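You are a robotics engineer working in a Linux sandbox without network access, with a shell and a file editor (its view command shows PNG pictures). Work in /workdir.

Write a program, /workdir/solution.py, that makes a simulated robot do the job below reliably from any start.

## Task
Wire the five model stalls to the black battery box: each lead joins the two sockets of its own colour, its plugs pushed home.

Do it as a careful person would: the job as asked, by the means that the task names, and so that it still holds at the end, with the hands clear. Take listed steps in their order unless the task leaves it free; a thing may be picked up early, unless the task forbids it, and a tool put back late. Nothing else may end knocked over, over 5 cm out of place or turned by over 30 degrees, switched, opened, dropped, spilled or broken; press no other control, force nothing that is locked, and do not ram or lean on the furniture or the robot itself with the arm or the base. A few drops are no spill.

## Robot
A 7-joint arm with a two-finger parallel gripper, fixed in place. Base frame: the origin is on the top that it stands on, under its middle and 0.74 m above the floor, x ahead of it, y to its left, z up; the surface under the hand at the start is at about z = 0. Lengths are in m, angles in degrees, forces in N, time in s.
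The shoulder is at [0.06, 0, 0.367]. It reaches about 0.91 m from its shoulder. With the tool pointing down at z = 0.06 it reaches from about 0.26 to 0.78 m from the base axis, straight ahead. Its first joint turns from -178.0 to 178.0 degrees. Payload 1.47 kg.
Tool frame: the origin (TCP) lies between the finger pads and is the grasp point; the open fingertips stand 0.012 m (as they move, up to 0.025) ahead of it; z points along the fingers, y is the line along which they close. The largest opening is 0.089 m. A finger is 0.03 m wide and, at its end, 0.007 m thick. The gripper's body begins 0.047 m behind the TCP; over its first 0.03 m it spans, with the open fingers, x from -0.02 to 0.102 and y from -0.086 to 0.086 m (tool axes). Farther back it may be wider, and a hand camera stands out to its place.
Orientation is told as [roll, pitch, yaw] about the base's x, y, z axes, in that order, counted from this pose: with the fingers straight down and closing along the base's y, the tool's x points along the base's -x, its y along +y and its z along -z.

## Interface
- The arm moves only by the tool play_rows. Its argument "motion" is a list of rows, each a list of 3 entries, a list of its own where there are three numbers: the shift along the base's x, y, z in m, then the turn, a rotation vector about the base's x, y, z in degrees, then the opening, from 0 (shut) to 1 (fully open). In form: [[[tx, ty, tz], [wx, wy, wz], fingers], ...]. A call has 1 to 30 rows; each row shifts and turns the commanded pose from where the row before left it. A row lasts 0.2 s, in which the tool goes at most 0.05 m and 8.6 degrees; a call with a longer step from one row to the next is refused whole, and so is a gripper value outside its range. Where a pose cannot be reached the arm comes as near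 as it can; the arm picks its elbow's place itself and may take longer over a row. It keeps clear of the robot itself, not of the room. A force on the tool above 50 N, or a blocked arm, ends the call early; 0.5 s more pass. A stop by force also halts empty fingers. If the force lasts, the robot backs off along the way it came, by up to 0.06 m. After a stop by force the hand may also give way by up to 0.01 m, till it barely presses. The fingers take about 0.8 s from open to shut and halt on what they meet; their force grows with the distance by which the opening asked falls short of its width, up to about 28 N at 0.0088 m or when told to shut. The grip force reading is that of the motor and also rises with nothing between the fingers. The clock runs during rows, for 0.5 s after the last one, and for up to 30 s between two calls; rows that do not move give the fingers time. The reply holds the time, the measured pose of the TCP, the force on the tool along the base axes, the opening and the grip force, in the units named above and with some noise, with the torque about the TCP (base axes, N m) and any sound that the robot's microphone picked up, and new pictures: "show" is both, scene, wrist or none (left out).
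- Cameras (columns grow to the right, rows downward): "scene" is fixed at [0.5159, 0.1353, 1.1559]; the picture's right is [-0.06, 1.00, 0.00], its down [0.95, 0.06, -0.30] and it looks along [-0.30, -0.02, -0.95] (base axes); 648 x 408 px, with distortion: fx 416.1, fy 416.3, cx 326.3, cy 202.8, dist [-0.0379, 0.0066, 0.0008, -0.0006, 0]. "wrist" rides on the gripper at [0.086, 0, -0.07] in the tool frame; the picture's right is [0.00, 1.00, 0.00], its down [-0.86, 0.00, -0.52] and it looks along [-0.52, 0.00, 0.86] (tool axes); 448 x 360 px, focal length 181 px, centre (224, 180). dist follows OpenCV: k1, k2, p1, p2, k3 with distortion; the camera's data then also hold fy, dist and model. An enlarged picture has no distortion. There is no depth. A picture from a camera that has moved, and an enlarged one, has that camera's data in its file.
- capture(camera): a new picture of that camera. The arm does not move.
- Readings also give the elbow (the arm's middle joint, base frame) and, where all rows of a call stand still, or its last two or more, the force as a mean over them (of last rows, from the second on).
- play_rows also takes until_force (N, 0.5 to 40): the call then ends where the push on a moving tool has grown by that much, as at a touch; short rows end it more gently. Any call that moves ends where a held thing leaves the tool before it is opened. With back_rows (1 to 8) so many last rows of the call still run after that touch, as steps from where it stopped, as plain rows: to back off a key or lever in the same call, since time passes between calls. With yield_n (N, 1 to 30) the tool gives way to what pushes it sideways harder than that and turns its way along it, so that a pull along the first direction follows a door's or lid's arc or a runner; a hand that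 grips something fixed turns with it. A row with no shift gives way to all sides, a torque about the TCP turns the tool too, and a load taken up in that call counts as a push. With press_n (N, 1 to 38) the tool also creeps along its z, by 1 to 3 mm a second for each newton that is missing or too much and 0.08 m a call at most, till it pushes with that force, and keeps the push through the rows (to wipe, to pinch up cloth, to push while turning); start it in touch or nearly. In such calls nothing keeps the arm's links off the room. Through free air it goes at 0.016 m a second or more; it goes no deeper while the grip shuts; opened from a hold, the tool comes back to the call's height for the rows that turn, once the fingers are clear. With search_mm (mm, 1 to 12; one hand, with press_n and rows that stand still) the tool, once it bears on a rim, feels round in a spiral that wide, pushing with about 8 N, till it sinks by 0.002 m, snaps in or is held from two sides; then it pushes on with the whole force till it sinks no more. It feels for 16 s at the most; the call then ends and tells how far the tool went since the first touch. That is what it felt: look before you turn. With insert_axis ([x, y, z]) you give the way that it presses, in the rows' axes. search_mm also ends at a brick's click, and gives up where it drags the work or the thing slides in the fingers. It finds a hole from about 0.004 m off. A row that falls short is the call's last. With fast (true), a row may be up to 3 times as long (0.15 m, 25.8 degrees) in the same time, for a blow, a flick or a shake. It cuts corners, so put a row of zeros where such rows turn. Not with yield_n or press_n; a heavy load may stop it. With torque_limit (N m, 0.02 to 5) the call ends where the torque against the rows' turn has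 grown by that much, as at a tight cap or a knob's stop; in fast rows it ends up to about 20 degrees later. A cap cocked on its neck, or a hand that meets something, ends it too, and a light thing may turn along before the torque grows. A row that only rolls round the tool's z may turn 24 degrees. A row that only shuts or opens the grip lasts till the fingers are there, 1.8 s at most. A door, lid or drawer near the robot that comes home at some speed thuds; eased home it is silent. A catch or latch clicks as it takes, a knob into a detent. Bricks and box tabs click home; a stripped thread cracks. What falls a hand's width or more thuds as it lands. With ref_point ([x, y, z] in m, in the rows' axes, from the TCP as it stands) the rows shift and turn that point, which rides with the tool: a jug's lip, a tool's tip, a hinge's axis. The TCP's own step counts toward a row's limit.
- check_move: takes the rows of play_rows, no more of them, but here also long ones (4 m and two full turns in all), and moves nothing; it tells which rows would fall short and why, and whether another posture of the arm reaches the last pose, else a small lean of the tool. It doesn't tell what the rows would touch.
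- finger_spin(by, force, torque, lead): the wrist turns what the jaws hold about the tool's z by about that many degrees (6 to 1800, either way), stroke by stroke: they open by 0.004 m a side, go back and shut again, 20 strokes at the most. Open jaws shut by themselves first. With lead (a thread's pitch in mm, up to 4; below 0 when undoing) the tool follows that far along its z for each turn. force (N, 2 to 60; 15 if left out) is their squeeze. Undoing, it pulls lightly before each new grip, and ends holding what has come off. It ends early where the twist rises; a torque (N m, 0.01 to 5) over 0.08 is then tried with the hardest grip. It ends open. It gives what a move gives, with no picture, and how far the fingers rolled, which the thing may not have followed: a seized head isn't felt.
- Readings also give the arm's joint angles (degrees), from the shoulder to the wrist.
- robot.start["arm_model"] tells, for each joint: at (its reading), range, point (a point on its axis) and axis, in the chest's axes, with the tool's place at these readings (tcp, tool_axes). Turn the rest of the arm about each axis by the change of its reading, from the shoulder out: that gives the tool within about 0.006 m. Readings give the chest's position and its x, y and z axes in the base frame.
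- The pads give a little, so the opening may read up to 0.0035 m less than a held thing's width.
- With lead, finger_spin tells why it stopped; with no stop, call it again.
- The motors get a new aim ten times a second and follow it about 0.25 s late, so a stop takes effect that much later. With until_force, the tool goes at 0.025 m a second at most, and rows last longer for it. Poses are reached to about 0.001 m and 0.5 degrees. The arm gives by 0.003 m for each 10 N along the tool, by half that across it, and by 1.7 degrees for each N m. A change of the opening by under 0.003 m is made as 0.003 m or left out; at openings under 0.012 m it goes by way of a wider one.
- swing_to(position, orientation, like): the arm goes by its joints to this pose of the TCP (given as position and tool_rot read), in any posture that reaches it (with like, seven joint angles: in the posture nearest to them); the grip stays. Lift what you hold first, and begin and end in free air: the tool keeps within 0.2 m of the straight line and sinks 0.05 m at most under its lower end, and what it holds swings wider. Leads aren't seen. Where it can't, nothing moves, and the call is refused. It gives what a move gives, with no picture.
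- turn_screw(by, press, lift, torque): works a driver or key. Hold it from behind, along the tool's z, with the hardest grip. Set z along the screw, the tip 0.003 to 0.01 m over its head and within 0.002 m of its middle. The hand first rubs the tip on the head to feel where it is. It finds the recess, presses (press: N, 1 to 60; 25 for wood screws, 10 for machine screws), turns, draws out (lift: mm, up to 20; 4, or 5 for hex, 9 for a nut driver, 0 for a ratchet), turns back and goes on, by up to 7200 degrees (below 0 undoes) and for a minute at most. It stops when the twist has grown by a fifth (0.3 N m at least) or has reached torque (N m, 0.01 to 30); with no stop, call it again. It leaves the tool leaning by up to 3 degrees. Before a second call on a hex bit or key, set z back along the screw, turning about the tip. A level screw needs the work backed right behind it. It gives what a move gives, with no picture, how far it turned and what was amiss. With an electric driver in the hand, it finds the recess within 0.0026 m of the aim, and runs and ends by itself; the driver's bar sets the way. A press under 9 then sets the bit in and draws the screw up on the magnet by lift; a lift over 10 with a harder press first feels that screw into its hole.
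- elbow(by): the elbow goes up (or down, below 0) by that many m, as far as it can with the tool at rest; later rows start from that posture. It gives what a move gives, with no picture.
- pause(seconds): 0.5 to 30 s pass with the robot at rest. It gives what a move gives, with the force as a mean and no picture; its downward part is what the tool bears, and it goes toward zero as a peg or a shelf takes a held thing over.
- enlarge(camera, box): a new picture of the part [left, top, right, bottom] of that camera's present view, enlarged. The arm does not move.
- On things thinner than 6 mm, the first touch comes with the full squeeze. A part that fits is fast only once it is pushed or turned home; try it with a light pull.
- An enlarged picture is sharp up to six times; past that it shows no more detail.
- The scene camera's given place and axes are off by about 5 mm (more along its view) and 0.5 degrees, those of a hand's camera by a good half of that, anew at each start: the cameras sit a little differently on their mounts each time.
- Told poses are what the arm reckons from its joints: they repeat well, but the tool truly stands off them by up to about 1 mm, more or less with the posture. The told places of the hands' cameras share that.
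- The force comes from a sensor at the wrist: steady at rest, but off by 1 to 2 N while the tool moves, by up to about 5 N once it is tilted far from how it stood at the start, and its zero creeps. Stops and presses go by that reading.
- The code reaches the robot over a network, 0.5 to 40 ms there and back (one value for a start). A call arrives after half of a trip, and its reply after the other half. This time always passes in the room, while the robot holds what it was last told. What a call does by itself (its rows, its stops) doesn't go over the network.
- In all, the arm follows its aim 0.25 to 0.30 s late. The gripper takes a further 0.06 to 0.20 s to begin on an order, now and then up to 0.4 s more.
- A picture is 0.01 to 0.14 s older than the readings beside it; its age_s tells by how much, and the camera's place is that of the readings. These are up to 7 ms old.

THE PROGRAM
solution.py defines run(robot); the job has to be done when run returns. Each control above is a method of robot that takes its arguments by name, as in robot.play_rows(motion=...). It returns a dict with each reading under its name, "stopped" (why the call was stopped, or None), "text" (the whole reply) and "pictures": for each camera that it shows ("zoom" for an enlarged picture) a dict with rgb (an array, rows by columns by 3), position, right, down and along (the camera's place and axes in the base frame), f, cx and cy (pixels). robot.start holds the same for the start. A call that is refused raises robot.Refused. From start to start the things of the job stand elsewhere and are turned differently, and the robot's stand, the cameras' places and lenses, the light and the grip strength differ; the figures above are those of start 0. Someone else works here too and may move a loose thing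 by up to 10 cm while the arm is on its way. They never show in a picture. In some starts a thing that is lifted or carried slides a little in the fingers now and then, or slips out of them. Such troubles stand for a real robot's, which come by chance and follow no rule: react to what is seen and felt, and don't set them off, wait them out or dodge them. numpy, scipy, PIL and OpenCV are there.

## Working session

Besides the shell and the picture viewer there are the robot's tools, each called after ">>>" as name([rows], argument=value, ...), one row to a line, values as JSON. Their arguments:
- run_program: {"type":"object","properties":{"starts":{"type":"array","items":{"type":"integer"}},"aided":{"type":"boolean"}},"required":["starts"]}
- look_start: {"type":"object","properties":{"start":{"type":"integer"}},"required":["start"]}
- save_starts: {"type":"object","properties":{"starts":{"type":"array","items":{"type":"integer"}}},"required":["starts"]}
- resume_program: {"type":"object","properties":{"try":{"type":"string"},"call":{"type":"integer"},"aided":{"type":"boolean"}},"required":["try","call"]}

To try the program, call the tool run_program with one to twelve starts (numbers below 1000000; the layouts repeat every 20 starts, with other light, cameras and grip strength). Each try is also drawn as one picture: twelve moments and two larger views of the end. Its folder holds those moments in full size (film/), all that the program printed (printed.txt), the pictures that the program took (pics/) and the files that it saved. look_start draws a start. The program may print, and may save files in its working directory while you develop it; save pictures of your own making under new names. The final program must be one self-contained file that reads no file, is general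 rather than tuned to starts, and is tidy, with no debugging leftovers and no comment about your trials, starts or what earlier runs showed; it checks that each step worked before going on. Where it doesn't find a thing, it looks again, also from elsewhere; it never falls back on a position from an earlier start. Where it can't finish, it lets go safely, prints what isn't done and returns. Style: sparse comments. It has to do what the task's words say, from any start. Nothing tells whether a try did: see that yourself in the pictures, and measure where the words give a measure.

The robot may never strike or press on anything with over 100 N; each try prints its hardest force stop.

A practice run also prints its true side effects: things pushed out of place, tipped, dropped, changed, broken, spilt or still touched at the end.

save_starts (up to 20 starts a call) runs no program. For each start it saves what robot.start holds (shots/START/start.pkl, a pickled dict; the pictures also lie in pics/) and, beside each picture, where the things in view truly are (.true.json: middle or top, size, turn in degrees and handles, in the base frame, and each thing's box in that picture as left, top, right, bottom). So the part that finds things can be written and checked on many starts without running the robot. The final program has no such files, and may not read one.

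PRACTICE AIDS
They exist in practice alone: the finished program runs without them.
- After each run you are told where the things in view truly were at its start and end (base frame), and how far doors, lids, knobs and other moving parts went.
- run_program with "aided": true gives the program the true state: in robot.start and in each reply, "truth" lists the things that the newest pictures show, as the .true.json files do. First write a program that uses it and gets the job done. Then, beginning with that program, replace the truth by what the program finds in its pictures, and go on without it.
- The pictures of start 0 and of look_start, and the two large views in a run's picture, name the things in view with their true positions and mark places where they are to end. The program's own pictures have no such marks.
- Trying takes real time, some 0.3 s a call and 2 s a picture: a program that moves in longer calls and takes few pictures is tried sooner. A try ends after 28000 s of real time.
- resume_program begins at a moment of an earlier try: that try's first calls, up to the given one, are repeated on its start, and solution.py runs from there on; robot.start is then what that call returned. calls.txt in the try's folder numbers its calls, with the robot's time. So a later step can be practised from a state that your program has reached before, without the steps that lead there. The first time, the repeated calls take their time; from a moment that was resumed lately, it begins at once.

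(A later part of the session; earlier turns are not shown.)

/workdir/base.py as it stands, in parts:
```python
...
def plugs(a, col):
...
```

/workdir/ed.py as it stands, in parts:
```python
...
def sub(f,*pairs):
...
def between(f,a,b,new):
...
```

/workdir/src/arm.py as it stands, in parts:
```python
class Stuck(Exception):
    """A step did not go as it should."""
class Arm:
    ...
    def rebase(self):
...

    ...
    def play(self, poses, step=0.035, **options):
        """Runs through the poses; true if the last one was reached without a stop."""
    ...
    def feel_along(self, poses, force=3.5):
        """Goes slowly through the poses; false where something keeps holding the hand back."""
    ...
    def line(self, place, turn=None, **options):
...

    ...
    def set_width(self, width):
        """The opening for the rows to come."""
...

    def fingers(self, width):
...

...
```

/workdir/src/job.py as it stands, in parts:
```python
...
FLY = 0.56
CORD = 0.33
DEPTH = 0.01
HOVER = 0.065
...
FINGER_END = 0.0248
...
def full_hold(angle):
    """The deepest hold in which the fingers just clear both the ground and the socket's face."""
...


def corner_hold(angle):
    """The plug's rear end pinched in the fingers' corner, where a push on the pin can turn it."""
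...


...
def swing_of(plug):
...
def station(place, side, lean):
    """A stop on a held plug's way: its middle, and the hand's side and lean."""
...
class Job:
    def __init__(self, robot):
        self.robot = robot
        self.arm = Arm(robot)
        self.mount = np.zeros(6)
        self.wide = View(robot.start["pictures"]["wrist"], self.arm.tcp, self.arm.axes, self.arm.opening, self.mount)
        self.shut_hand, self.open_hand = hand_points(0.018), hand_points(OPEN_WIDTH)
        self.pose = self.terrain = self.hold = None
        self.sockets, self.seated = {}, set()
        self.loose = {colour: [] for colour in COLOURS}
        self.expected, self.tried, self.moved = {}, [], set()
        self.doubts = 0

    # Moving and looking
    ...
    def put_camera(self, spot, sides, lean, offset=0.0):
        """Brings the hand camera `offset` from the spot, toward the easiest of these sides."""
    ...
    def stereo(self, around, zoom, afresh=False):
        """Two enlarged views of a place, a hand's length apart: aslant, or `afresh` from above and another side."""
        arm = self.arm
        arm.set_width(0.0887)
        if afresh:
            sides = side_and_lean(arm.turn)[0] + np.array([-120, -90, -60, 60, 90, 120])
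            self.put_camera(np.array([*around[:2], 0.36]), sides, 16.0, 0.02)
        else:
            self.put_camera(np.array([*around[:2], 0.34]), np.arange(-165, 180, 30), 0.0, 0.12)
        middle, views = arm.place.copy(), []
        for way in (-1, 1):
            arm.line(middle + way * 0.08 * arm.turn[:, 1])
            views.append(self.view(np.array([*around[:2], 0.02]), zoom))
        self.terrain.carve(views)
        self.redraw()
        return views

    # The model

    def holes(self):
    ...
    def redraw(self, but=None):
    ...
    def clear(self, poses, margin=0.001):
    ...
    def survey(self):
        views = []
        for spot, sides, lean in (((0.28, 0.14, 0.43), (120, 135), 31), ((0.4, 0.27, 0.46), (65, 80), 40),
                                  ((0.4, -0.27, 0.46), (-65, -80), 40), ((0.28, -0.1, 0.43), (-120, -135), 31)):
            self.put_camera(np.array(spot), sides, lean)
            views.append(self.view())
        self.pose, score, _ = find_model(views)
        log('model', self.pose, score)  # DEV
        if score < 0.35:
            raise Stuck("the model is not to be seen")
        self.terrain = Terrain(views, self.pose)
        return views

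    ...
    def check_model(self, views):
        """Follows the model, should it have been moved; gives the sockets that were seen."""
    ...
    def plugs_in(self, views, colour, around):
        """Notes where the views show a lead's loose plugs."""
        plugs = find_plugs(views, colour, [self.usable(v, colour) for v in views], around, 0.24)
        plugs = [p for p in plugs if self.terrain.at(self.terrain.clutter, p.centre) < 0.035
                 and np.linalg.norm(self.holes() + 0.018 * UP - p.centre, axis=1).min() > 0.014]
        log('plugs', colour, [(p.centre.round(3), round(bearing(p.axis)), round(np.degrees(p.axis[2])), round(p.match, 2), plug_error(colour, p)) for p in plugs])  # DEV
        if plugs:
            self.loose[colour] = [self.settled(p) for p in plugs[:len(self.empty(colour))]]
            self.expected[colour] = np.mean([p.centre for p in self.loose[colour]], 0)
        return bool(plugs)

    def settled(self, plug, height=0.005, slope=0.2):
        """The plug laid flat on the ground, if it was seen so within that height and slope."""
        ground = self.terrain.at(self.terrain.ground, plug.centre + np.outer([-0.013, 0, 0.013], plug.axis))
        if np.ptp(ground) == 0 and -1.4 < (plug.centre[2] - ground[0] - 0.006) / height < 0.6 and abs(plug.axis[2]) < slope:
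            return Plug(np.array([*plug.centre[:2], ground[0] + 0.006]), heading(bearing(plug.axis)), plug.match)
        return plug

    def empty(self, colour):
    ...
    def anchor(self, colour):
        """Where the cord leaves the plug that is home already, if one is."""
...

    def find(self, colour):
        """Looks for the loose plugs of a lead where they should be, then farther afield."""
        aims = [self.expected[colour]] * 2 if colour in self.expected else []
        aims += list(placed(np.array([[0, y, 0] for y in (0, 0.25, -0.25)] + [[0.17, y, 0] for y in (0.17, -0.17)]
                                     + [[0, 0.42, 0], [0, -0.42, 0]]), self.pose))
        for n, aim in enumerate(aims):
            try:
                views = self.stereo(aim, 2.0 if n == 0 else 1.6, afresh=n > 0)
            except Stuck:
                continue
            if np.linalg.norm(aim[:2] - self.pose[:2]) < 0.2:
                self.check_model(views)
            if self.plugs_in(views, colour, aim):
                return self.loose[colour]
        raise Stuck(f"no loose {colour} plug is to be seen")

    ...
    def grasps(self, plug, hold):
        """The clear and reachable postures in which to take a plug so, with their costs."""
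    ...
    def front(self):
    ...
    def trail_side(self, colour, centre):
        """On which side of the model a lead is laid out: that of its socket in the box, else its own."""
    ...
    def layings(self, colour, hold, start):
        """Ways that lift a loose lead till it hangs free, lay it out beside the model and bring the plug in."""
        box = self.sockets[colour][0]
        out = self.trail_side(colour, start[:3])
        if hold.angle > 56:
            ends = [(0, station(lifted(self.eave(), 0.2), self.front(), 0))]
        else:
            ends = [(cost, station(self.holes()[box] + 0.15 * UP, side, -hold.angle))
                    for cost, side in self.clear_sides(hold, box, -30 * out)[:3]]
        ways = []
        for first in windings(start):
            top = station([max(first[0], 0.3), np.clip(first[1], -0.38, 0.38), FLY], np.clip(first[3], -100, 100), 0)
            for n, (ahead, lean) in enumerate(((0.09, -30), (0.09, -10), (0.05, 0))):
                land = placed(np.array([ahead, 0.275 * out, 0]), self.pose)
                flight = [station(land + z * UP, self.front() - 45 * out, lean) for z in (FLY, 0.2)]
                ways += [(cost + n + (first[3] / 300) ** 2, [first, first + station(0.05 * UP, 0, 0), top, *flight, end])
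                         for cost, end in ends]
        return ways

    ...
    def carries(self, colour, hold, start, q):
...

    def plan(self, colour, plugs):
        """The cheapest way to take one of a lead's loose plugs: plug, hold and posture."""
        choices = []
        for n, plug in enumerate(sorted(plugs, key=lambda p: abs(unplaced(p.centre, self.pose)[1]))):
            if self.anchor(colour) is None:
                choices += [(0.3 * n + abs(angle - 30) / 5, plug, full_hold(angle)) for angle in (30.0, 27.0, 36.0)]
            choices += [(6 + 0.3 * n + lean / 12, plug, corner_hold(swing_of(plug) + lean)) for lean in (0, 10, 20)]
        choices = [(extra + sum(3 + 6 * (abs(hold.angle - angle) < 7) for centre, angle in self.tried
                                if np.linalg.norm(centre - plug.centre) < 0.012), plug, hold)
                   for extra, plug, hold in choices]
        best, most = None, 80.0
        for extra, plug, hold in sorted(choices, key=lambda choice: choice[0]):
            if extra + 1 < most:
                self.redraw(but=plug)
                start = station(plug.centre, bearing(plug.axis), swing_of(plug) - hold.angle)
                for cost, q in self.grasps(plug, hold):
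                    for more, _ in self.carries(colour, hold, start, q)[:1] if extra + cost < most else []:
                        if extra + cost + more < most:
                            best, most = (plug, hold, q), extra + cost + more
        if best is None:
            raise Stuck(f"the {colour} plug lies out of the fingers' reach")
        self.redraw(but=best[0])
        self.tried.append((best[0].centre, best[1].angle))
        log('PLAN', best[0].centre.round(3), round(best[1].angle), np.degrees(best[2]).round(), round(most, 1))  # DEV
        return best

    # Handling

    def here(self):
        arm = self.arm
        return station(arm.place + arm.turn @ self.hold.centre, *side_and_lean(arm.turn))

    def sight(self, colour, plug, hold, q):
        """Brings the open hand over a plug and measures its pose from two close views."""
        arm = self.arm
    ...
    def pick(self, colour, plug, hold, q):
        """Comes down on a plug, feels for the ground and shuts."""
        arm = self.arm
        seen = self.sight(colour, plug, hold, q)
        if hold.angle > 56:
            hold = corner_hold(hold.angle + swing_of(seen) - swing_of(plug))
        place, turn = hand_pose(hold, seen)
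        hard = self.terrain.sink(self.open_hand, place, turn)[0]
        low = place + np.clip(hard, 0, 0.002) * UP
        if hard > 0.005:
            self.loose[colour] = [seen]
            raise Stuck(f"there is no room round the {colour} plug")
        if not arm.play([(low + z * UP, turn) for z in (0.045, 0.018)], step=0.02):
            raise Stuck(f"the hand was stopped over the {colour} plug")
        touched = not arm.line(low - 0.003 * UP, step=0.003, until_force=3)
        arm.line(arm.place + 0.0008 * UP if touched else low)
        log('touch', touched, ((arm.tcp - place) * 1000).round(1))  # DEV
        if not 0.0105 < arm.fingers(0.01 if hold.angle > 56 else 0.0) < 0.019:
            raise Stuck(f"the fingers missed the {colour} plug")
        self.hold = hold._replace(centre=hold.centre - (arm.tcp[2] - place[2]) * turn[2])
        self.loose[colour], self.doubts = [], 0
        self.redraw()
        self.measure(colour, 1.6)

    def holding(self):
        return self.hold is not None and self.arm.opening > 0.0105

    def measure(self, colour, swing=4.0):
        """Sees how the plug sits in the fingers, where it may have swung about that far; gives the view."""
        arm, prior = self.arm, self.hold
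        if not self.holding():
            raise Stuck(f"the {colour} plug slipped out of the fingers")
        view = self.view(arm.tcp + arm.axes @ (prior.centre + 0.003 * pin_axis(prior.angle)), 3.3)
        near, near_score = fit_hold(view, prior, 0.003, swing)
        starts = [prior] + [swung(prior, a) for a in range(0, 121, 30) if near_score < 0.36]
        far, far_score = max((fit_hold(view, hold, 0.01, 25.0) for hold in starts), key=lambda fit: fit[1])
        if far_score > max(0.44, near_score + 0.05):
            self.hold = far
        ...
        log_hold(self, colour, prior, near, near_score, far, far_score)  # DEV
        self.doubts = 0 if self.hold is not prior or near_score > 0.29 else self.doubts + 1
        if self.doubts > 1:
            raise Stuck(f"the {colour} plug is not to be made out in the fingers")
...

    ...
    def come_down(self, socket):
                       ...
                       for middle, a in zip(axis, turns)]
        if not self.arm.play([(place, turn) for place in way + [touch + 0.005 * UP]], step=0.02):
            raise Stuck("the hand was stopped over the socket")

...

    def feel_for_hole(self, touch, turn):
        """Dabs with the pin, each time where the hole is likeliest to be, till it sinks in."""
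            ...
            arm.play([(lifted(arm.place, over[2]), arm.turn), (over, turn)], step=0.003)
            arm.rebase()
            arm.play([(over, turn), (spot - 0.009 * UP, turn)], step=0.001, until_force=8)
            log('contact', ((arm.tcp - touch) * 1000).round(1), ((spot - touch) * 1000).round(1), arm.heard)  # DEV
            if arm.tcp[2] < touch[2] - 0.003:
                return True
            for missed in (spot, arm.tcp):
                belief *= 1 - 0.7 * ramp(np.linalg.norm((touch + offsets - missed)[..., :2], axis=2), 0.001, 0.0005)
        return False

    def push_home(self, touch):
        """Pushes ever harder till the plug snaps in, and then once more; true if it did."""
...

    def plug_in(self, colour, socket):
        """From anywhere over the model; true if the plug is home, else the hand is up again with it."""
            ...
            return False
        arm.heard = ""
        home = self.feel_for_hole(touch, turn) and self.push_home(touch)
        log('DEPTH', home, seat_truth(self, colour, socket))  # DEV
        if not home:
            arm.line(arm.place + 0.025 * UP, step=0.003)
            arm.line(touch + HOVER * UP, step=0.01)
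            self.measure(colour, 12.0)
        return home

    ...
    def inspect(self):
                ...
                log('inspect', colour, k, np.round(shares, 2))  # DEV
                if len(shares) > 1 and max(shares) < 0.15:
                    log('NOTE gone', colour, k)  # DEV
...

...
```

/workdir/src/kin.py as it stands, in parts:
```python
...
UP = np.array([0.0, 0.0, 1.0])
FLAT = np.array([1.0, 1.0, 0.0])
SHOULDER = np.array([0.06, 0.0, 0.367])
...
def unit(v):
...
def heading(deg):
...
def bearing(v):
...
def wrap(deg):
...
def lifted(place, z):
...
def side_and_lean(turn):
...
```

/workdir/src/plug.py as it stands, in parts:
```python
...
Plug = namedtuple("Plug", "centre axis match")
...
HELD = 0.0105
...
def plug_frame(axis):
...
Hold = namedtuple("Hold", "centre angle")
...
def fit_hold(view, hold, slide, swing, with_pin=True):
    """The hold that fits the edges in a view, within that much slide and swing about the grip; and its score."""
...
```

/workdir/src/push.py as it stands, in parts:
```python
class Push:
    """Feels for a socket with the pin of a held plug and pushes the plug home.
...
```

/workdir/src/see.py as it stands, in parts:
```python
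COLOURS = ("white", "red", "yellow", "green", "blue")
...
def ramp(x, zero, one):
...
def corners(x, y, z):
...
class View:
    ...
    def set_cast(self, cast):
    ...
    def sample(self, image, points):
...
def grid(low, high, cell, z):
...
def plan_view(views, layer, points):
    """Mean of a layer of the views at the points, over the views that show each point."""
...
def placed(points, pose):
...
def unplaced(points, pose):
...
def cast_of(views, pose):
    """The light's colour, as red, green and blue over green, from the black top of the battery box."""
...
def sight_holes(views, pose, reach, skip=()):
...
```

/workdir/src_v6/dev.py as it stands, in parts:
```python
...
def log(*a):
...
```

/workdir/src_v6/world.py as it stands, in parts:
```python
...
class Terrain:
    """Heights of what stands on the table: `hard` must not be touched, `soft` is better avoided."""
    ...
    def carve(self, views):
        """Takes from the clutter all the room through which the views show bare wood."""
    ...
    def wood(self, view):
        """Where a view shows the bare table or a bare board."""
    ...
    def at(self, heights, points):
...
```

```bash
cd /workdir && cat src/plug.py; cat st.py; cat t15.py; cat lg.py; cat ed.py
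```

```text
# A plug in its own frame: the origin in the middle of its body, x toward the pin.
Plug = namedtuple("Plug", "centre axis match")
TIP = 0.023
HELD = 0.0105
BODY = np.vstack([corners((-a - 0.0012, a), (-b, b), (-c, c)) for a, b, c in
                  ((0.013, 0.0046, 0.0046), (0.0116, 0.006, 0.0046), (0.0116, 0.0046, 0.006))])
RELIEF = np.array([[x, r * np.cos(a), r * np.sin(a)] for x, r in ((-0.014, 0.0043), (-0.0247, 0.0027), (-0.029, 0.0017))
                   for a in np.radians(np.arange(0, 360, 45))])


def plug_frame(axis):
    across = unit(np.cross(UP, axis) + [1e-9, 0, 0])
    return np.array([axis, across, np.cross(axis, across)])


def outside(pixels, shape):
    """How far each pixel lies outside the convex hull of the shape's pixels."""
    hull = cv2.convexHull(np.float32(shape), returnPoints=False)[:, 0]
    first, second = shape[hull], shape[np.roll(hull, -1)]
    normals = unit((second - first)[:, ::-1] * [1, -1])
    return (pixels @ normals.T - (normals * first).sum(1)).max(1)


class Patch:
    """Samples of one colour in a view, round the place where a plug is sought."""

    def __init__(self, view, tint, usable, place, span=0.036, n=56):
        self.view = view
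        self.scale = view.f / view.depth(place)
        steps = np.linspace(-span, span, n) * self.scale
        pixels = np.float32(np.dstack(np.meshgrid(steps, steps)) + view.project(place))
        smooth = cv2.GaussianBlur(tint, (0, 0), max(0.3, 0.35 * (steps[1] - steps[0])))
        keep = cv2.remap(usable, pixels[..., 0], pixels[..., 1], cv2.INTER_LINEAR) > 0.9
        self.tint = cv2.remap(smooth, pixels[..., 0], pixels[..., 1], cv2.INTER_LINEAR)[keep]
        self.pixels = pixels[keep].astype(float)

    def gap(self, centre, frame):
        return np.minimum(*[outside(self.pixels, self.view.project(centre + part @ frame))
                            for part in (BODY, RELIEF)]) / self.scale

    def misfit(self, centre, frame, blur):
        return ramp(self.gap(centre, frame), blur, -blur) - self.tint

    def match(self, centre, frame):
        """The colour's share inside the outline, less its share just round it."""
        gap = self.gap(centre, frame)
        inner, rim = self.tint[gap < -0.0006], self.tint[(gap > 0.0012) & (gap < 0.007)]
        return inner.mean() - rim.mean() if len(inner) > 50 and len(rim) > 80 else 0.0


def fit_plug(patches, centre, axis, slack=(0.02, 0.02, 0.02, 1.0, 0.3), blurs=(0.003, 0.0012)):
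    """The pose near the given one whose outline fits the patches: centre, axis and match."""
    slack, frame = np.array(slack), plug_frame(axis)

    def pose(x):
        return centre + x[:3], plug_frame(unit(axis + x[3:] @ frame[1:]))

    def residual(x, blur):
        return np.concatenate([p.misfit(*pose(x), blur) for p in patches] + [2 * x / slack])

    x = np.zeros(5)
    for blur in blurs:
        x = least_squares(residual, x, args=(blur,), x_scale=[1, 1, 1, 60, 60], max_nfev=14, ftol=1e-4).x
    centre, frame = pose(x)
    return Plug(centre, frame[0], float(np.mean([p.match(centre, frame) for p in patches])))


def plug_spots(views, tints, around, reach):
    """Places where all the views show a lump of the colour as thick as a plug."""
    cell, levels = 0.002, np.arange(0.006, 0.1, 0.005)
    answers = []
    for z in levels:
        points = grid(around[:2] - reach, around[:2] + reach, cell, z)
        tint = np.min([v.sample(t, points) for v, t in zip(views, tints)], 0)
        answers.append(ring_mean(tint, 0, 2.2) + 0.5 * ring_mean(tint, 2.2, 5.5)
                       - 1.5 * ring_mean(tint, 8.5, 11.5) - z)
    best = np.max(answers, 0)
    peaks = np.argwhere((best == cv2.dilate(best, np.ones((11, 11)))) & (best > 0.7))
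    peaks = sorted(peaks, key=lambda p: -best[p[0], p[1]])[:6]
    return [np.array([*points[i, j, :2], levels[np.argmax([a[i, j] for a in answers])]]) for i, j in peaks]


def find_plugs(views, colour, usable, around, reach):
    """The loose plugs of a colour; `usable` masks out what else has that colour in each view."""
    tints = [v.tints[colour] * u for v, u in zip(views, usable)]
    plugs = []
    for spot in plug_spots(views, tints, around, reach):
        patches = [Patch(v, t, u, spot) for v, t, u in zip(views, tints, usable)]
        axes = heading(np.arange(0.0, 360.0, 20.0))
        axis = min(axes, key=lambda a: sum(np.sum(p.misfit(spot, plug_frame(a), 0.003) ** 2) for p in patches))
        first = fit_plug(patches, spot, axis)
        plug = max(first, fit_plug(patches, first.centre, -first.axis), key=lambda p: p.match)
        if plug.match > 0.55:
            plugs.append(plug)
    kept = []
    for plug in sorted(plugs, key=lambda p: p.centre[2] - p.match):
        if all(np.linalg.norm(v.project(plug.centre) - v.project(p.centre)) * v.depth(p.centre) / v.f > 0.009
               for p in kept for v in views):
            kept.append(plug)
    return kept


# How a plug sits in the hand: its middle in the tool frame, and its pin's angle from the tool's z toward x.
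Hold = namedtuple("Hold", "centre angle")


def pin_axis(angle):
    a = np.radians(angle)
    return np.stack([np.sin(a), np.zeros_like(a), np.cos(a)], -1)


def held_edges(end_on, on_edge, with_pin):
    """A held plug's edges as the hand camera sees them: `end_on` if its front face shows, `on_edge` if it is rolled.

    Rows: along, toward the camera, across, radius there (mm), the edge's normal in the picture (deg), weight.
    """
    far = 1 if end_on else -1
    if on_edge:
        rows = [(10.5, -far * (4.9 - y), y, 2.5, normal, 2) for y, normal in ((2, 22.5), (3.2, 22.5), (4.9, 45))]
        rows += [(s, 0, 4.9, 2.5, 90, 1) for s in (-7, -3, 1, 5, 9)] + [(-11.7, 0, 4.9, 2.5, 135, 2)]
    else:
        rows = [(10.5, -3.5 * far, y, 2.5, 0, 2) for y in (3.0, 3.6, 4.2)] + [(10.5, -3.5 * far, 3.5, 2.5, 45, 2)]
        rows += [(s, 3.5, 3.5, 2.5, 90, 1) for s in (-7, -3, 1, 5, 9)]
        rows += [(-11.7, 3.5 * far, 3.5, 2.5, normal, 1.5) for normal in (135, 180)]
    rows += [(s, 0, 0, r, 90, 1) for s, r in ((-18.9, 3.6), (-21, 3.25), (-23.1, 2.95))]
    rows += [(-24.65, 1.6 * far, 2.2, 0, 135, 2), (-24.65, 0.7 * far, 2.6, 0, 112.5, 2)]
    if not end_on:
        rows += [(s, r * np.cos(a), r * np.sin(a), 0, normal, 0.7) for s, r in ((-14.2, 4.3), (-24.65, 2.7))
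                 for a, normal in ((0.15, 0), (0.6, 22.5))]
    if with_pin:
        rows += [(18, 0, 0, 2.5, 90, 0.7), (20, 0, 0, 2.5, 90, 0.7), (21.7, 0, 0, 1.8, 67.5, 1.5),
                 (22.7, -1.1 * far, 0.4, 0, 0, 2)]
        rows += [(10.5, 3.5, y, 2.5, 0, 1) for y in (0.6, 1.7) if not end_on and not on_edge]
    rows = np.array(rows) * [0.001, 0.001, 0.001, 0.001, 1, 1]
    return np.vstack([rows, rows * [1, 1, -1, 1, -1, 1]])


def edge_maps(rgb):
    """How clearly each pixel lies on an edge, for eight directions of the edge, one under another."""
    image = cv2.GaussianBlur(np.sqrt(np.float32(rgb) / 255 + 0.03), (0, 0), 0.9)
    gx, gy = cv2.Sobel(image, -1, 1, 0), cv2.Sobel(image, -1, 0, 1)
    strongest = cv2.dilate(np.sqrt((gx ** 2 + gy ** 2).sum(2)), np.ones((5, 5))) + 0.12
    slopes = [np.linalg.norm(gx * np.sin(a) - gy * np.cos(a), axis=2) for a in np.radians(np.arange(8) * 22.5)]
    return np.float32(np.vstack([(slopes[k] - 0.7 * slopes[k - 4]) / strongest for k in range(8)]))


def edge_scores(view, maps, centres, angles, skews, with_pin):
    scores, height = np.zeros(len(angles)), len(view.rgb)
    for end_on in np.unique(angles > 54):
        edges, some = held_edges(end_on, view.opening > 0.0145, with_pin), (angles > 54) == end_on
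        axes = pin_axis(angles[some]) + np.outer(np.radians(skews[some]), [0, 1, 0])
        frames = np.stack([axes, pin_axis(angles[some] + 90), np.broadcast_to([0, 1, 0], axes.shape)], 1)
        points = view.tcp + (centres[some, None] + edges[:, :3] @ frames) @ view.tool.T
        pixels = view.project(points)
        pixels += view.f * edges[:, 3:4] * heading(edges[:, 4] - 90)[:, :2] / view.depth(points)[..., None]
        rows = np.clip(pixels[..., 1], 0, height - 1) + height * (np.round(edges[:, 4] / 22.5) % 8)
        values = cv2.remap(maps, np.float32(pixels[..., 0]), np.float32(rows), cv2.INTER_LINEAR)
        scores[some] = values @ edges[:, 5] / edges[:, 5].sum()
    return scores


def fit_hold(view, hold, slide, swing, with_pin=True):
    """The hold that fits the edges in a view, within that much slide and swing about the grip; and its score."""
    maps, lever = edge_maps(view.rgb), np.clip((hold.centre[0] + 0.006) / 1.3, 0, 0.013)
    grip = (hold.centre - lever * pin_axis(hold.angle)) * [1, 0, 1]
    # Along the plug, along the line of sight, across the fingers, swing and skew.
    best, steps = np.array([0, 0, 0, hold.angle, 0]), np.array([0.0004, 0.0015, 0.00025, 1.6, 1.0])
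    across, along = (0, 0, 9, 0, 5), (int(slide / 0.0004), int(slide / 0.003), 0, int(swing / 1.6), 0)
    for scale, counts, blur in ((1, across, 3), (1, along, 3), (1, across, 1), (0.33, (4, 3, 1, 4, 1), 1)):
        x = best + scale * steps * np.stack(np.meshgrid(*[np.arange(-n, n + 1) for n in counts]), -1).reshape(-1, 5)
        axes = pin_axis(x[:, 3])
        centres = grip + (x[:, :1] + lever) * axes + x[:, 1:2] * pin_axis(-40.0) + x[:, 2:3] * [0, 1, 0]
        scores = edge_scores(view, cv2.dilate(maps, np.ones((blur, blur))), centres, x[:, 3], x[:, 4], with_pin)
        strays = (x - [0, 0, 0, hold.angle, 0]) / [0.6 * slide, 0.4 * slide, 0.003, swing, 5]
        k = np.argmax(scores - 0.02 * (strays ** 2).sum(1))
        best = x[k]
    return Hold(centres[k] + [0, TIP * np.radians(best[4]), 0], best[3]), scores[k]


def cord_by(view, hole, terrain):
    """The bearing from a socket toward a cord that lies where the plug's face will be, or None."""
    angles = np.arange(0.0, 360.0, 5.0)
    points = hole + np.array([0.0083, 0.009, 0.0097])[:, None, None] * heading(angles)
    colours = np.sqrt(view.sample(np.float32(view.rgb) / 255, points).mean(0) + 0.03)
    behind = np.abs(wrap(angles - bearing(hole - view.origin))) < 28
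    seen = (view.sample(view.clear, points).min(0) > 0.5) & ~terrain.hides(view.origin, points[1]) & ~behind
    if seen.sum() < 20:
        return None
    colours, angles = colours[seen], angles[seen]
    near = np.median([np.roll(colours, k, 0) for k in range(-8, 9)], 0)
    odd = np.maximum(np.linalg.norm(colours - np.median(colours, 0), axis=1) / 0.25,
                     np.linalg.norm(colours - near, axis=1) / 0.09)
    log('  odd', np.sort(odd)[-3].round(2), seen.sum())  # DEV
    if np.sum(odd > 1) < 3:
        return None
    spokes = np.exp(1j * np.radians(angles[odd > 1]))
    return np.angle(spokes.mean() if abs(spokes.mean()) > 0.3 else 1j * np.sqrt(np.mean(spokes ** 2)), deg=True)
exec(open('ov.py').read().split("\nif __"+"name__")[0])
model_error=lambda *a:''
def state(run,block):
    """Job as it stood after the first stereo look of a block of the log."""
    r='runs/'+run; txt=open(r+'/log.txt').read(); x=np.array(re.search(r'calibrate \d+ \[(.*?)\]',txt,re.S).group(1).split(),float)
    n=int(run.split('start')[1]); st=L(f'shots/{n%20}/start.pkl')
    class R: start=st
    j=Job(R); j.mount=x[:6]; j.pose=x[6:]; j.sockets={'white': (3, 5), 'red': (2, 9), 'yellow': (1, 8), 'green': (4, 7), 'blue': (0, 6)}
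    vs=[V(f'{r}/v{k:03d}.pkl',x[:6]) for k in range(4)]; j.cast=cast_of(vs,j.pose)
    def W(k):
        v=V(f'{r}/v{k:03d}.pkl',x[:6]); v.set_cast(j.cast); return v
    j.terrain=Terrain([W(k) for k in range(4)],j.pose)
    B=txt.split('====='); pics=lambda b:[int(m) for m in re.findall(r'# pic (\d+)',b)]
    j.terrain.carve([W(k) for k in pics(B[0])[6:]])
    for b in B[1:block+2]:
        vs=[W(k) for k in pics(b)[:2]]; j.terrain.carve(vs)
    c=b.split()[0]; left=list(map(int,re.findall(r'\d+',b.split(']')[0])))
    H=j.holes(); j.seated={i for i in range(10) if any(np.linalg.norm(p.centre[:2]-H[i,:2])<.005 for v in vs for p in tplugs(v))}|(set(j.sockets[c])-set(left))
    j.redraw(); j.plugs_in(vs,c,np.mean([v.on_level(np.array([224.,180.]),.02) for v in vs],0)); j.redraw()
    return j,vs,c
CASES=[('024_start4',9),('024_start15',10),('024_start13',14),('024_start1',2),('024_start1',12),('024_start11',10),('024_start7',7),('024_start15',4)]
if __name__=='__main__':
    ims=[]; S=[]
    for run,b in CASES:
        j,vs,c=state(run,b); p=j.loose[c][0]; print(run,c,[(unplaced(p.centre,j.pose).round(3),round(bearing(p.axis)),round(swing_of(p))) for p in j.loose[c]],len(j.terrain.boards))
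        im=vs[0].rgb[...,::-1].copy(); draw(im,vs[0],p,(255,0,255)); ims.append(im)
        t=j.terrain; i,k=np.int32((p.centre[:2]-t.LOW)/t.CELL); h=np.pad(t.hard,100)[i+10:i+190,k-12:k+212]
        ims.append(cv2.resize(cv2.applyColorMap(np.uint8(np.clip(h/.12,0,1)*255),cv2.COLORMAP_JET),None,fx=2,fy=2,interpolation=0))
    sheet(ims,4)
exec(open('devlib.py').read())
import json
def mock(n):
    st=L(f'shots/{n}/start.pkl'); T=json.load(open(glob.glob(f'shots/{n}/pics/*scene*.true.json')[0]))
    T=T['things']; P=lambda cs:np.mean([t['centre'] for t in T if t['name'].endswith('plug') and t['name'].split()[0] in cs],0); Y=lambda c:[t['yaw'] for t in T if t['name']==c+' plug'][0]+90.
    class R: start=st
    j=Job(R); m=([t for t in T if t['name'].startswith('model')]+[dict(centre=[.23+.025*(n%5),P(['white'])[1]-.235],yaw=-90)])[0]
    j.pose=np.array([*m['centre'][:2],np.radians(m['yaw']+90)])
    t=Terrain.__new__(Terrain); t.clutter=np.zeros(np.int32(np.round((t.HIGH-t.LOW)/t.CELL)),np.float32); t.clutter[int((0.63+.3)/.002):]=2
    t.boards=[placed(corners((-.03,.22),(-w,w),[0]),(*P(cs)[:2],np.radians(Y(cs[0]))))[:,:2] for cs,w in ((('white','red','blue'),.125),(('yellow','green'),.085))]
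    j.terrain=t; j.sockets={'white': (3, 5), 'red': (2, 9), 'yellow': (1, 8), 'green': (4, 7), 'blue': (0, 6)}
    for c in COLOURS:
        j.loose[c]=[Plug(np.array(p['centre']),heading(p['yaw']-90.),1) for p in T if p['name']==c+' plug']
        if j.loose[c]: j.expected[c]=np.mean([p.centre for p in j.loose[c]],0)
    j.redraw(); return j
def one(n):
    global log
    j=mock(n); out=[f'{n} {j.pose.round(2)}']
    for c in j.order():
        if not j.loose[c]: out.append(c[0]+':?'); j.seated|=set(j.sockets[c]); continue
        last=[]; log=lambda *a:last.append(a) if a[0]=='PLAN' else None
        t0=time.time()
        try: p,h,q=j.plan(c,j.loose[c]); s=f'{c[0]}:{h.angle:.0f}/{last[-1][-1]}'
        except Stuck: s=c[0]+':X'
        j.seated.add(j.sockets[c][0]); j.loose[c]=[]
        w=j.trail_side(c,j.expected[c]); B=Plug(placed(np.array([.04,.29*w,.02]),j.pose),heading(55.*w),1)
        try:
            p,h,q=j.plan(c,[B]); s+=f' {last[-1][-1]}'
            k=j.sockets[c][1]; edge=j.eave(); turn=tool_axes(j.front(),-40.); pl=edge+.02*UP-turn@corner_hold(90.).centre
            cost=j.arm.kin.postures(pl[None],turn[None])[1].min(); s+=f' p{cost:.1f}/{j.terrain.sink(j.shut_hand,pl,turn)[0]>0:d}'
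            box=j.sockets[c][0]; s+=' s%d'%j.clear_sides(Hold(np.array([.013,0,.032]),18.),k,60*np.sign(HOLES[k,1]-HOLES[box,1]))[0][1]
        except Stuck: s+=' X'
        j.seated.add(j.sockets[c][1]); out.append(s)
    return ' | '.join(out)+f' t{time.time()-t0:.1f}'
if __name__=='__main__':
    from multiprocessing import Pool
    for r in Pool(2).imap(one,range(20)): print(r,flush=True)
import sys,re
r=sys.argv[1]; want=sys.argv[2:] 
blocks=open(f'runs/{r}/log.txt').read().split('=====')[1:]
for n,b in enumerate(blocks):
    if want and str(n) not in want: continue
    L=b.splitlines(); out=[f'{n}:'+L[0].strip()]
    for l in L[1:]:
        w=l.split(); num=lambda s:[float(x) for x in re.findall(r'-?\d+\.?\d*(?:e-?\d+)?',s)]
        if want:
            if not l.startswith(('grasp','ways','inspect')) and not l.startswith('  # pic'): print(re.sub(r'\s+',' ',l).replace("{'until_force': ",'u').replace('stopped in row','STOP').replace('the force on the tool changed by as much as was ask','')[:175])
            continue
        if l.startswith('PLAN'): x=num(l); out.append(f'at({x[0]:.2f},{x[1]:.2f},{x[2]:.3f})a{x[3]:.0f}')
        elif l.startswith('SIGHT'): out.append('s'+w[w.index('slope')+1]+'/'+w[w.index('slope')+2])
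        elif l.startswith('touch'): x=re.search(r'\] (0\.\d+) \[',L[L.index(l)+1]); out.append('o%.0f'%(1000*float(x.group(1))) if x and abs(float(x.group(1))-.012)>.0007 else '')
        elif l.startswith('  HELD'):
            x=num(l); s=f'h{x[3]:.0f}'+{'far':'F','near':'','prior':'P'}[w[2]]
            if 'tiperr' in w:
                e,da=float(w[w.index('tiperr')+1]),float(w[w.index('da')+1])
                if e>2 or abs(da)>4: s+=f'[e{e:.0f},{da:+.0f}]'
            out.append(s)
        elif l.startswith('PIVOT'): out.append('PIV%.0f'%num(l)[0]+'!'*('True' in l))
        elif l.startswith('track'):
            m=re.search(r'merr\[(.*?)\]',l); e=max(map(abs,num(m.group(1)))) if m else 0
            if e>2: out.append(f'merr{e:.0f}')
        elif l.startswith('contact'): out.append('c%.1f'%num(l)[2]+'s'*('snap' in l))
        elif l.startswith('SEARCH'): x=num(l); out.append(f'S({x[0]:.0f},{x[1]:.0f},{x[2]:.0f})')
        elif l.startswith('push'): x=num(l); out.append(f'p{x[0]:.0f}:{x[3]:.1f}'+'s'*('snap' in l))
        elif l.startswith('DEPTH'): out.append(f'=>{w[1][0]}{w[3]}T{w[5]}')
        elif l.startswith(('STUCK','HOOKED','LOST','CRASH','FINAL','NOTE')): out.append('!'+' '.join(w[1:] if l.startswith(('STUCK','NOTE')) else w).replace('the ','')[:200 if l.startswith('FINAL') else 50])
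        elif 'play_' in l and 'stopped in row' in l and 'as much as' not in l and 'press_n' not in l: out.append('#'+w[1]+'HARD')
    print(' '.join(out))
import sys
def sub(f,*pairs):
    s=open(f'src/{f}.py').read()
    for a,b in zip(pairs[::2],pairs[1::2]):
        assert s.count(a)==1,(s.count(a),a[:70]); s=s.replace(a,b)
    open(f'src/{f}.py','w').write(s)
def between(f,a,b,new):
    s=open(f'src/{f}.py').read(); assert s.count(a)==1,(s.count(a),a); i=s.index(a); k=s.index(b,i+1) if b else len(s)
    open(f'src/{f}.py','w').write(s[:i]+new+s[k:])
```

```bash
cd /workdir && cat > e4.py <<'EOF'
exec(open('ed.py').read())
sub('job',
"""        self.mount = np.zeros(6)
""","""        self.mount, self.cast = np.zeros(6), np.ones(3)
""",
"""        self.expected, self.tried, self.moved = {}, [], set()
        self.doubts = 0
""","""        self.expected, self.tried, self.moved, self.views = {}, [], set(), []
        self.shifts = dict.fromkeys(COLOURS, 0)
        self.doubts = self.slack = 0
""",
"arm.opening, self.mount)\n\n    def stereo","arm.opening, self.mount, self.cast)\n\n    def stereo",
"""        arm.set_width(0.0887)
        if afresh:
            sides = side_and_lean(arm.turn)[0] + np.array([-120, -90, -60, 60, 90, 120])
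            self.put_camera(np.array([*around[:2], 0.36]), sides, 16.0, 0.02)
        else:
            self.put_camera(np.array([*around[:2], 0.34]), np.arange(-165, 180, 30), 0.0, 0.12)
""","""        arm.set_width(0.0887)
        out = (around - SHOULDER) * FLAT
        spot = around * FLAT + np.clip(0.33 - np.linalg.norm(out), 0, 0.12) * unit(out)
        if afresh:
            sides = side_and_lean(arm.turn)[0] + np.array([-120, -90, -60, 60, 90, 120])
            self.put_camera(spot + 0.36 * UP, sides, 16.0, 0.02)
        else:
            self.put_camera(spot + 0.34 * UP, np.arange(-165, 180, 30), 0.0, 0.12)
""",
"""        self.terrain.carve(views)
        self.redraw()
        return views
""","""        self.terrain.carve(views)
        self.redraw()
        self.views = views
        return views
""",
"""        self.terrain = Terrain(views, self.pose)
""","""        self.cast = cast_of(views, self.pose)
        for view in views:
            view.set_cast(self.cast)
        self.terrain = Terrain(views, self.pose)
""",
"if self.terrain.at(self.terrain.clutter, p.centre) < 0.035","if p.match > 0.55 + 6 * self.terrain.at(self.terrain.clutter, p.centre)",
"height=0.005, slope=0.2","height=0.005, slope=0.5",
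"def find(self, colour):","def find(self, colour, afresh):",
"afresh=n > 0)","afresh or n > 0)",
"""            for n, (ahead, lean) in enumerate(((0.09, -30), (0.09, -10), (0.05, 0))):
                land = placed(np.array([ahead, 0.275 * out, 0]), self.pose)
                flight = [station(land + z * UP, self.front() - 45 * out, lean) for z in (FLY, 0.2)]
""","""            for n, (ahead, lean) in enumerate(((0.09, -30), (0.09, -10), (0.05, 0))):
                land = placed(np.array([ahead, 0.275 * out, 0]), self.pose)
                flight = [station(land + z * UP, self.front() - 45 * out, lean) for z in (FLY, 0.38)]
                flight.append(station(placed(np.array([-0.06, 0.1 * out, 0.3]), self.pose), self.front() - 20 * out, -30))
""",
"if not 0.0105 < arm.fingers","if not HELD < arm.fingers",
"self.loose[colour], self.doubts = [], 0","self.loose[colour], self.doubts, self.slack = [], 0, 0",
"self.arm.opening > 0.0105","self.arm.opening > HELD",
"""        near, near_score = fit_hold(view, prior, 0.003, swing)
""","""        self.slack = max(self.slack, swing)
        near, near_score = fit_hold(view, prior, 0.003, self.slack)
""",
"""        self.doubts = 0 if self.hold is not prior or near_score > 0.29 else self.doubts + 1
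""","""        self.slack *= self.hold is prior
        self.doubts = self.doubts + 1 if self.slack and near_score < 0.2 else 0
""",
"""        if not self.arm.play([(place, turn) for place in way + [touch + 0.005 * UP]], step=0.02):
            raise""","""        poses = [(place, turn) for place in way + [touch + 0.005 * UP]]
        if not self.arm.play(poses, step=0.02) and not self.arm.feel_along(poses[-1:]):
            raise""",
"""        arm.heard = ""
        home = self.feel_for_hole(touch, turn) and self.push_home(touch)
""","""        room = sum(0.001 for n in range(1, 5) if self.clear([(touch - (DEPTH + 0.001 * n) * UP, turn)], 0))
        arm.line(touch + 0.005 * UP, turn)
        home = Push(arm, touch).home(room)
""",
"""            arm.line(arm.place + 0.025 * UP, step=0.003)
            arm.line(touch + HOVER * UP, step=0.01)
            self.measure(colour, 12.0)
""","""            arm.rebase()
            arm.line(arm.place + 0.025 * UP, step=0.003)
            arm.line(touch + HOVER * UP, step=0.01)
            self.measure(colour, 12.0)
            if self.slack:
                raise Stuck(f"the {colour} plug has shifted in the fingers")
""",
"""                if len(shares) > 1 and max(shares) < 0.15:""","""                if k in bare and max(shares, default=1) < 0.15:""",
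"""        self.check_model(views)
        for colour, sockets""","""        self.check_model(views)
        bare = {k for _, k, _ in sight_holes(views, self.pose, 0.004)}
        for colour, sockets""",
)
between('job','    def feel_for_hole','    def plug_in','')
EOF
python3 e4.py && grep -n "Push(" -B8 -A6 exp13.py | head -60; cat ov.py | head -40; cat devlib.py; cat order.txt
```

```text
2-TOUCH = {180.3: (0.2646, 0.1601, 0.0866), 191.2: (0.2604, 0.1526, 0.0858), 169.9: (0.2710, -0.0366, 0.0864), 366.1: (0.2774, -0.1212, 0.0867)}
3-class A2(Arm):
4-    def __init__(self, robot):
5-        self.robot = robot; self.grip, self.heard = 0.0, ""; self.note(robot.start); self.rebase()
6-def run(robot):
7-    arm = A2(robot); touch = np.array(min(TOUCH.values(), key=lambda t: np.linalg.norm(t - arm.tcp)))
8-    side = side_and_lean(arm.turn)[0]
9-    t0 = arm.state['time']
10:    log(Push(arm, touch + 0.0027 * heading(side) + 0.001 * arm.turn[:, 1]).home(0.003), arm.state['time'] - t0)
exec(open('devlib.py').read())
import re
def mount_of(r):
    l=[x for x in open(f'runs/{r}/log.txt') if x.startswith('calibrate')][0]
    return np.array([float(x) for x in re.search(r'\[(.*?)\]',l).group(1).split()])[:6]
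def tplugs(v,c=None):
    out=[]
    for t in v.truth or []:
        if t['name'].endswith(' plug') and (c is None or t['name'].startswith(c)):
            tilt=np.radians(t['tilt']); ax=-np.cos(tilt)*UP+np.sin(tilt)*heading(t['yaw']-90.)
            out.append(Plug(np.array(t['centre'])+.001*ax,ax,1))
    return out
def draw(im,v,p,col,k=1):
    for part in (BODY,RELIEF):
        px=(v.project(p.centre+part@plug_frame(p.axis))+.5)*k-.5
        cv2.polylines(im,[cv2.convexHull(np.int32(np.clip(px,-3000,3000)*16))],True,col,1,cv2.LINE_AA,4)
if __name__=='__main__':
    r=sys.argv[1]; ims=[]
    for n in sys.argv[2:]:
        v=V(f'runs/{r}/v{int(n):03d}.pkl',mount_of(r))
        for im in (v.rgb[...,::-1],tintpic(v)):
            im=cv2.resize(im[70:290,114:334],None,fx=2,fy=2,interpolation=cv2.INTER_CUBIC); v2=V(f'runs/{r}/v{int(n):03d}.pkl',mount_of(r)); v2.centre=v2.centre-[114,70]
            for p in tplugs(v): draw(im,v2,p,(255,0,255),2)
            ims.append(im)
    sheet(ims,4)
import pickle,glob,sys,time
src=''.join(open(f'src/{n}.py').read() for n in open('order.txt').read().split())
exec(compile(src,'all','exec'))
log=lambda *a:None
plug_error=lambda *a:''
np.set_printoptions(precision=4,suppress=True,linewidth=170)
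def L(f): return pickle.load(open(f,'rb'))
def V(f,mount=np.zeros(6)):
    p=L(f); v=View(p,p['tcp'],p['R'],p['opening'],mount); v.truth=p.get('truth'); return v
PAL={'white':(255,255,255),'red':(0,0,255),'yellow':(0,255,255),'green':(0,255,0),'blue':(255,60,0)}
def tintpic(v):
    o=sum(v.tints[c][...,None]*np.array(PAL[c]) for c in COLOURS)+(1-v.clear)[...,None]*np.array([80,0,80])
    return np.uint8(np.clip(o,0,255))
def sheet(ims,cols,name='v/a.png'):
    ims=list(ims)
    h=max(i.shape[0] for i in ims); w=max(i.shape[1] for i in ims)
    M=np.zeros((-(-len(ims)//cols)*h,cols*w,3),np.uint8)
    for k,i in enumerate(ims): M[k//cols*h:k//cols*h+i.shape[0],k%cols*w:k%cols*w+i.shape[1]]=i
    cv2.imwrite(name,M)
kin arm see plug world push job
```

```bash
cd /workdir && cat > e5.py <<'EOF'
exec(open('ed.py').read())
sub('plug',
"""# How a plug sits in the hand""",
'''def trace_cord(views, colour, plug, terrain):
    """Points a centimetre apart on the cord behind a plug, as far as the views show it."""
    bends, rises = (a.ravel() for a in np.meshgrid(np.arange(-30.0, 31.0, 7.5), np.arange(-0.008, 0.0081, 0.002)))
    paths, scores = plug.centre - np.outer([0.016, 0.026], plug.axis)[None], np.zeros(1)
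    tints = [cv2.dilate(v.tints[colour], np.ones((2, 2))) for v in views]
    for _ in range(13):
        last = paths[:, -1, None]
        ends = last + 0.01 * heading(bearing(last - paths[:, -2, None]) + bends) + rises[:, None] * UP
        lying = terrain.at(terrain.ground, ends) + 0.0017
        along = last + np.linspace(0.25, 1, 4)[:, None, None, None] * (ends - last)
        seen = np.min([np.mean([v.sample(t, a) for a in along], 0) for v, t in zip(views, tints)], 0)
        total = scores[:, None] + seen - (bends / 70) ** 2 - (rises / 0.015) ** 2 - 15 * np.abs(ends[..., 2] - lying)
        i, k = np.unravel_index(np.argsort(-total, None)[:60], total.shape)
        if seen[i, k].max() < 0.25:
            break
        paths, scores = np.concatenate([paths[i], ends[i, k, None]], 1), total[i, k]
    return paths[0]


# How a plug sits in the hand''')
between('job','    def plan(self','    # Handling','''    def plan(self, colour, plugs, most):
        """The cheapest way to take one of a lead's loose plugs, if one costs less than `most`: plug, hold, posture."""
        choices = []
        for n, plug in enumerate(sorted(plugs, key=lambda p: abs(unplaced(p.centre, self.pose)[1]))):
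            if self.anchor(colour) is None:
                choices += [(0.3 * n + abs(angle - 30) / 5, plug, full_hold(angle)) for angle in (30.0, 27.0, 36.0)]
            choices += [(6 + 0.3 * n + lean / 12, plug, corner_hold(swing_of(plug) + lean)) for lean in (0, 10, 20)]
        choices = [(extra + sum(8 + 4 * (abs(hold.angle - angle) < 7) for angle in self.tried_at(plug.centre)), plug, hold)
                   for extra, plug, hold in choices]
        best = None
        for extra, plug, hold in sorted(choices, key=lambda choice: choice[0]):
            if extra + 1 < most:
                self.redraw(but=plug)
                start = station(plug.centre, bearing(plug.axis), swing_of(plug) - hold.angle)
                for cost, q in self.grasps(plug, hold):
                    for more, _ in self.carries(colour, hold, start, q)[:1] if extra + cost < most else []:
                        if extra + cost + more < most:
                            best, most = (plug, hold, q), extra + cost + more
        if best:
            self.redraw(but=best[0])
            self.tried.append((best[0].centre, best[1].angle))
            log('PLAN', best[0].centre.round(3), round(best[1].angle), np.degrees(best[2]).round(), round(most, 1))  # DEV
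        return best

    def tried_at(self, place, reach=0.012):
        return [angle for centre, angle in self.tried if np.linalg.norm(centre - place) < reach]

    def littered(self, points):
        """The share of these places on the ground where the last look did not show bare wood."""
        return 1 - plan_view(self.views, self.terrain.wood, points).mean()

    def berths(self, colour, centre):
        """Ways for a plug to lie beside the model, pointing away from the box and easy to take: costs and plugs."""
        terrain, socket = self.terrain, self.holes()[self.sockets[colour][0]]
        out = self.trail_side(colour, centre) if socket is self.anchor(colour) else np.sign(unplaced(centre, self.pose)[1])
        others = [p.centre for plugs in self.loose.values() for p in plugs] + [
            self.expected[c] for c in self.expected if len(self.empty(c)) > (c == colour) and not self.loose[c]]
        found = []
        for spot in placed(corners(np.arange(-0.03, 0.13, 0.03), out * np.arange(0.215, 0.32, 0.025), [0]), self.pose):
            spot[2], axis = terrain.at(terrain.ground, spot), unit((spot - socket) * FLAT)
            area = spot + grid((-0.034, -0.028), (0.03, 0.029), 0.002, 0.0) @ plug_frame(axis)
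            if np.ptp(terrain.at(terrain.hard, area)) == 0 and np.linalg.norm(spot - socket) < CORD:
                plug = Plug(spot + 0.006 * UP, axis, 1.0)
                crowd = sum(ramp(np.linalg.norm((other - spot) * FLAT), 0.09, 0.03) for other in others)
                cost = 4 * crowd + 8 * self.littered(area) + 3 * len(self.tried_at(plug.centre, 0.03))
                found += [(cost + more, plug) for more, _ in sorted(self.grasps(plug, corner_hold(90.0)), key=lambda g: g[0])[:1]]
        return sorted(found, key=lambda berth: berth[0])[:10]

    def shiftings(self, berths, start, leans, flip=0.0, hang=0.0):
        """Ways to lay a plug in a berth, where it may hang that far below the fingers."""
        ways = []
        for cost, plug in berths:
            for lean in leans:
                hand = start[3] + wrap(bearing(plug.axis) + flip - start[3]), lean
                over = plug.centre + 0.6 * hang * plug.axis
                ways.append((cost + abs(lean - leans[0]) / 20 + ((hand[0] - start[3]) / 90) ** 2, [
                    start, station(lifted(start[:3], 0.13 + hang), *start[3:]), station(lifted(over, 0.13 + hang), *hand),
                    station(over + (0.035 + hang) * UP, *hand), station(plug.centre + 0.025 * UP, *hand)]))
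        return ways

    def pinches(self, colour, plug):
        """Ways to pinch a plug or its cord from above: cost, a stand-in for the plug, the hold and the cord's length."""
        terrain, cord = self.terrain, trace_cord(self.views, colour, plug, self.terrain)
        spots = [(cord[n], cord[n - 1] - cord[n + 1], 0.016 + 0.01 * n, 0.0005) for n in range(3, len(cord) - 1)]
        beside = grid((-0.016, 0.005), (0.0161, 0.018), 0.001, 0.0)
        for spot, way, length, below in spots + [(plug.centre, plug.axis, 0.0, 0.001)]:
            way = unit(way * FLAT)
            sides = np.vstack([beside, -beside]) + (0.004 if length == 0 else 0) * np.sign(np.vstack([beside, -beside])) * [0, 1, 0]
            feet = spot * FLAT + sides @ plug_frame(way)
            feet[..., 2] = terrain.at(terrain.hard, feet)
            floor = max(feet[..., 2].max(), spot[2] - 0.015)
            if floor < spot[2] + 0.002:
                cost = 15 * abs(length - 0.04) + 10 * self.littered(feet) + 6 * len(self.tried_at(spot, 0.016))
                for sign in (1, -1):
                    stand_in = Plug(np.array([*spot[:2], floor + 0.002]) + length * way, sign * way, 1.0)
                    yield cost, stand_in, Hold(np.array([sign * length, 0, FINGER_END - 0.002]), 90.0), spot, 90 - 90 * sign

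''')
EOF
echo
```

```text
(no output)
```

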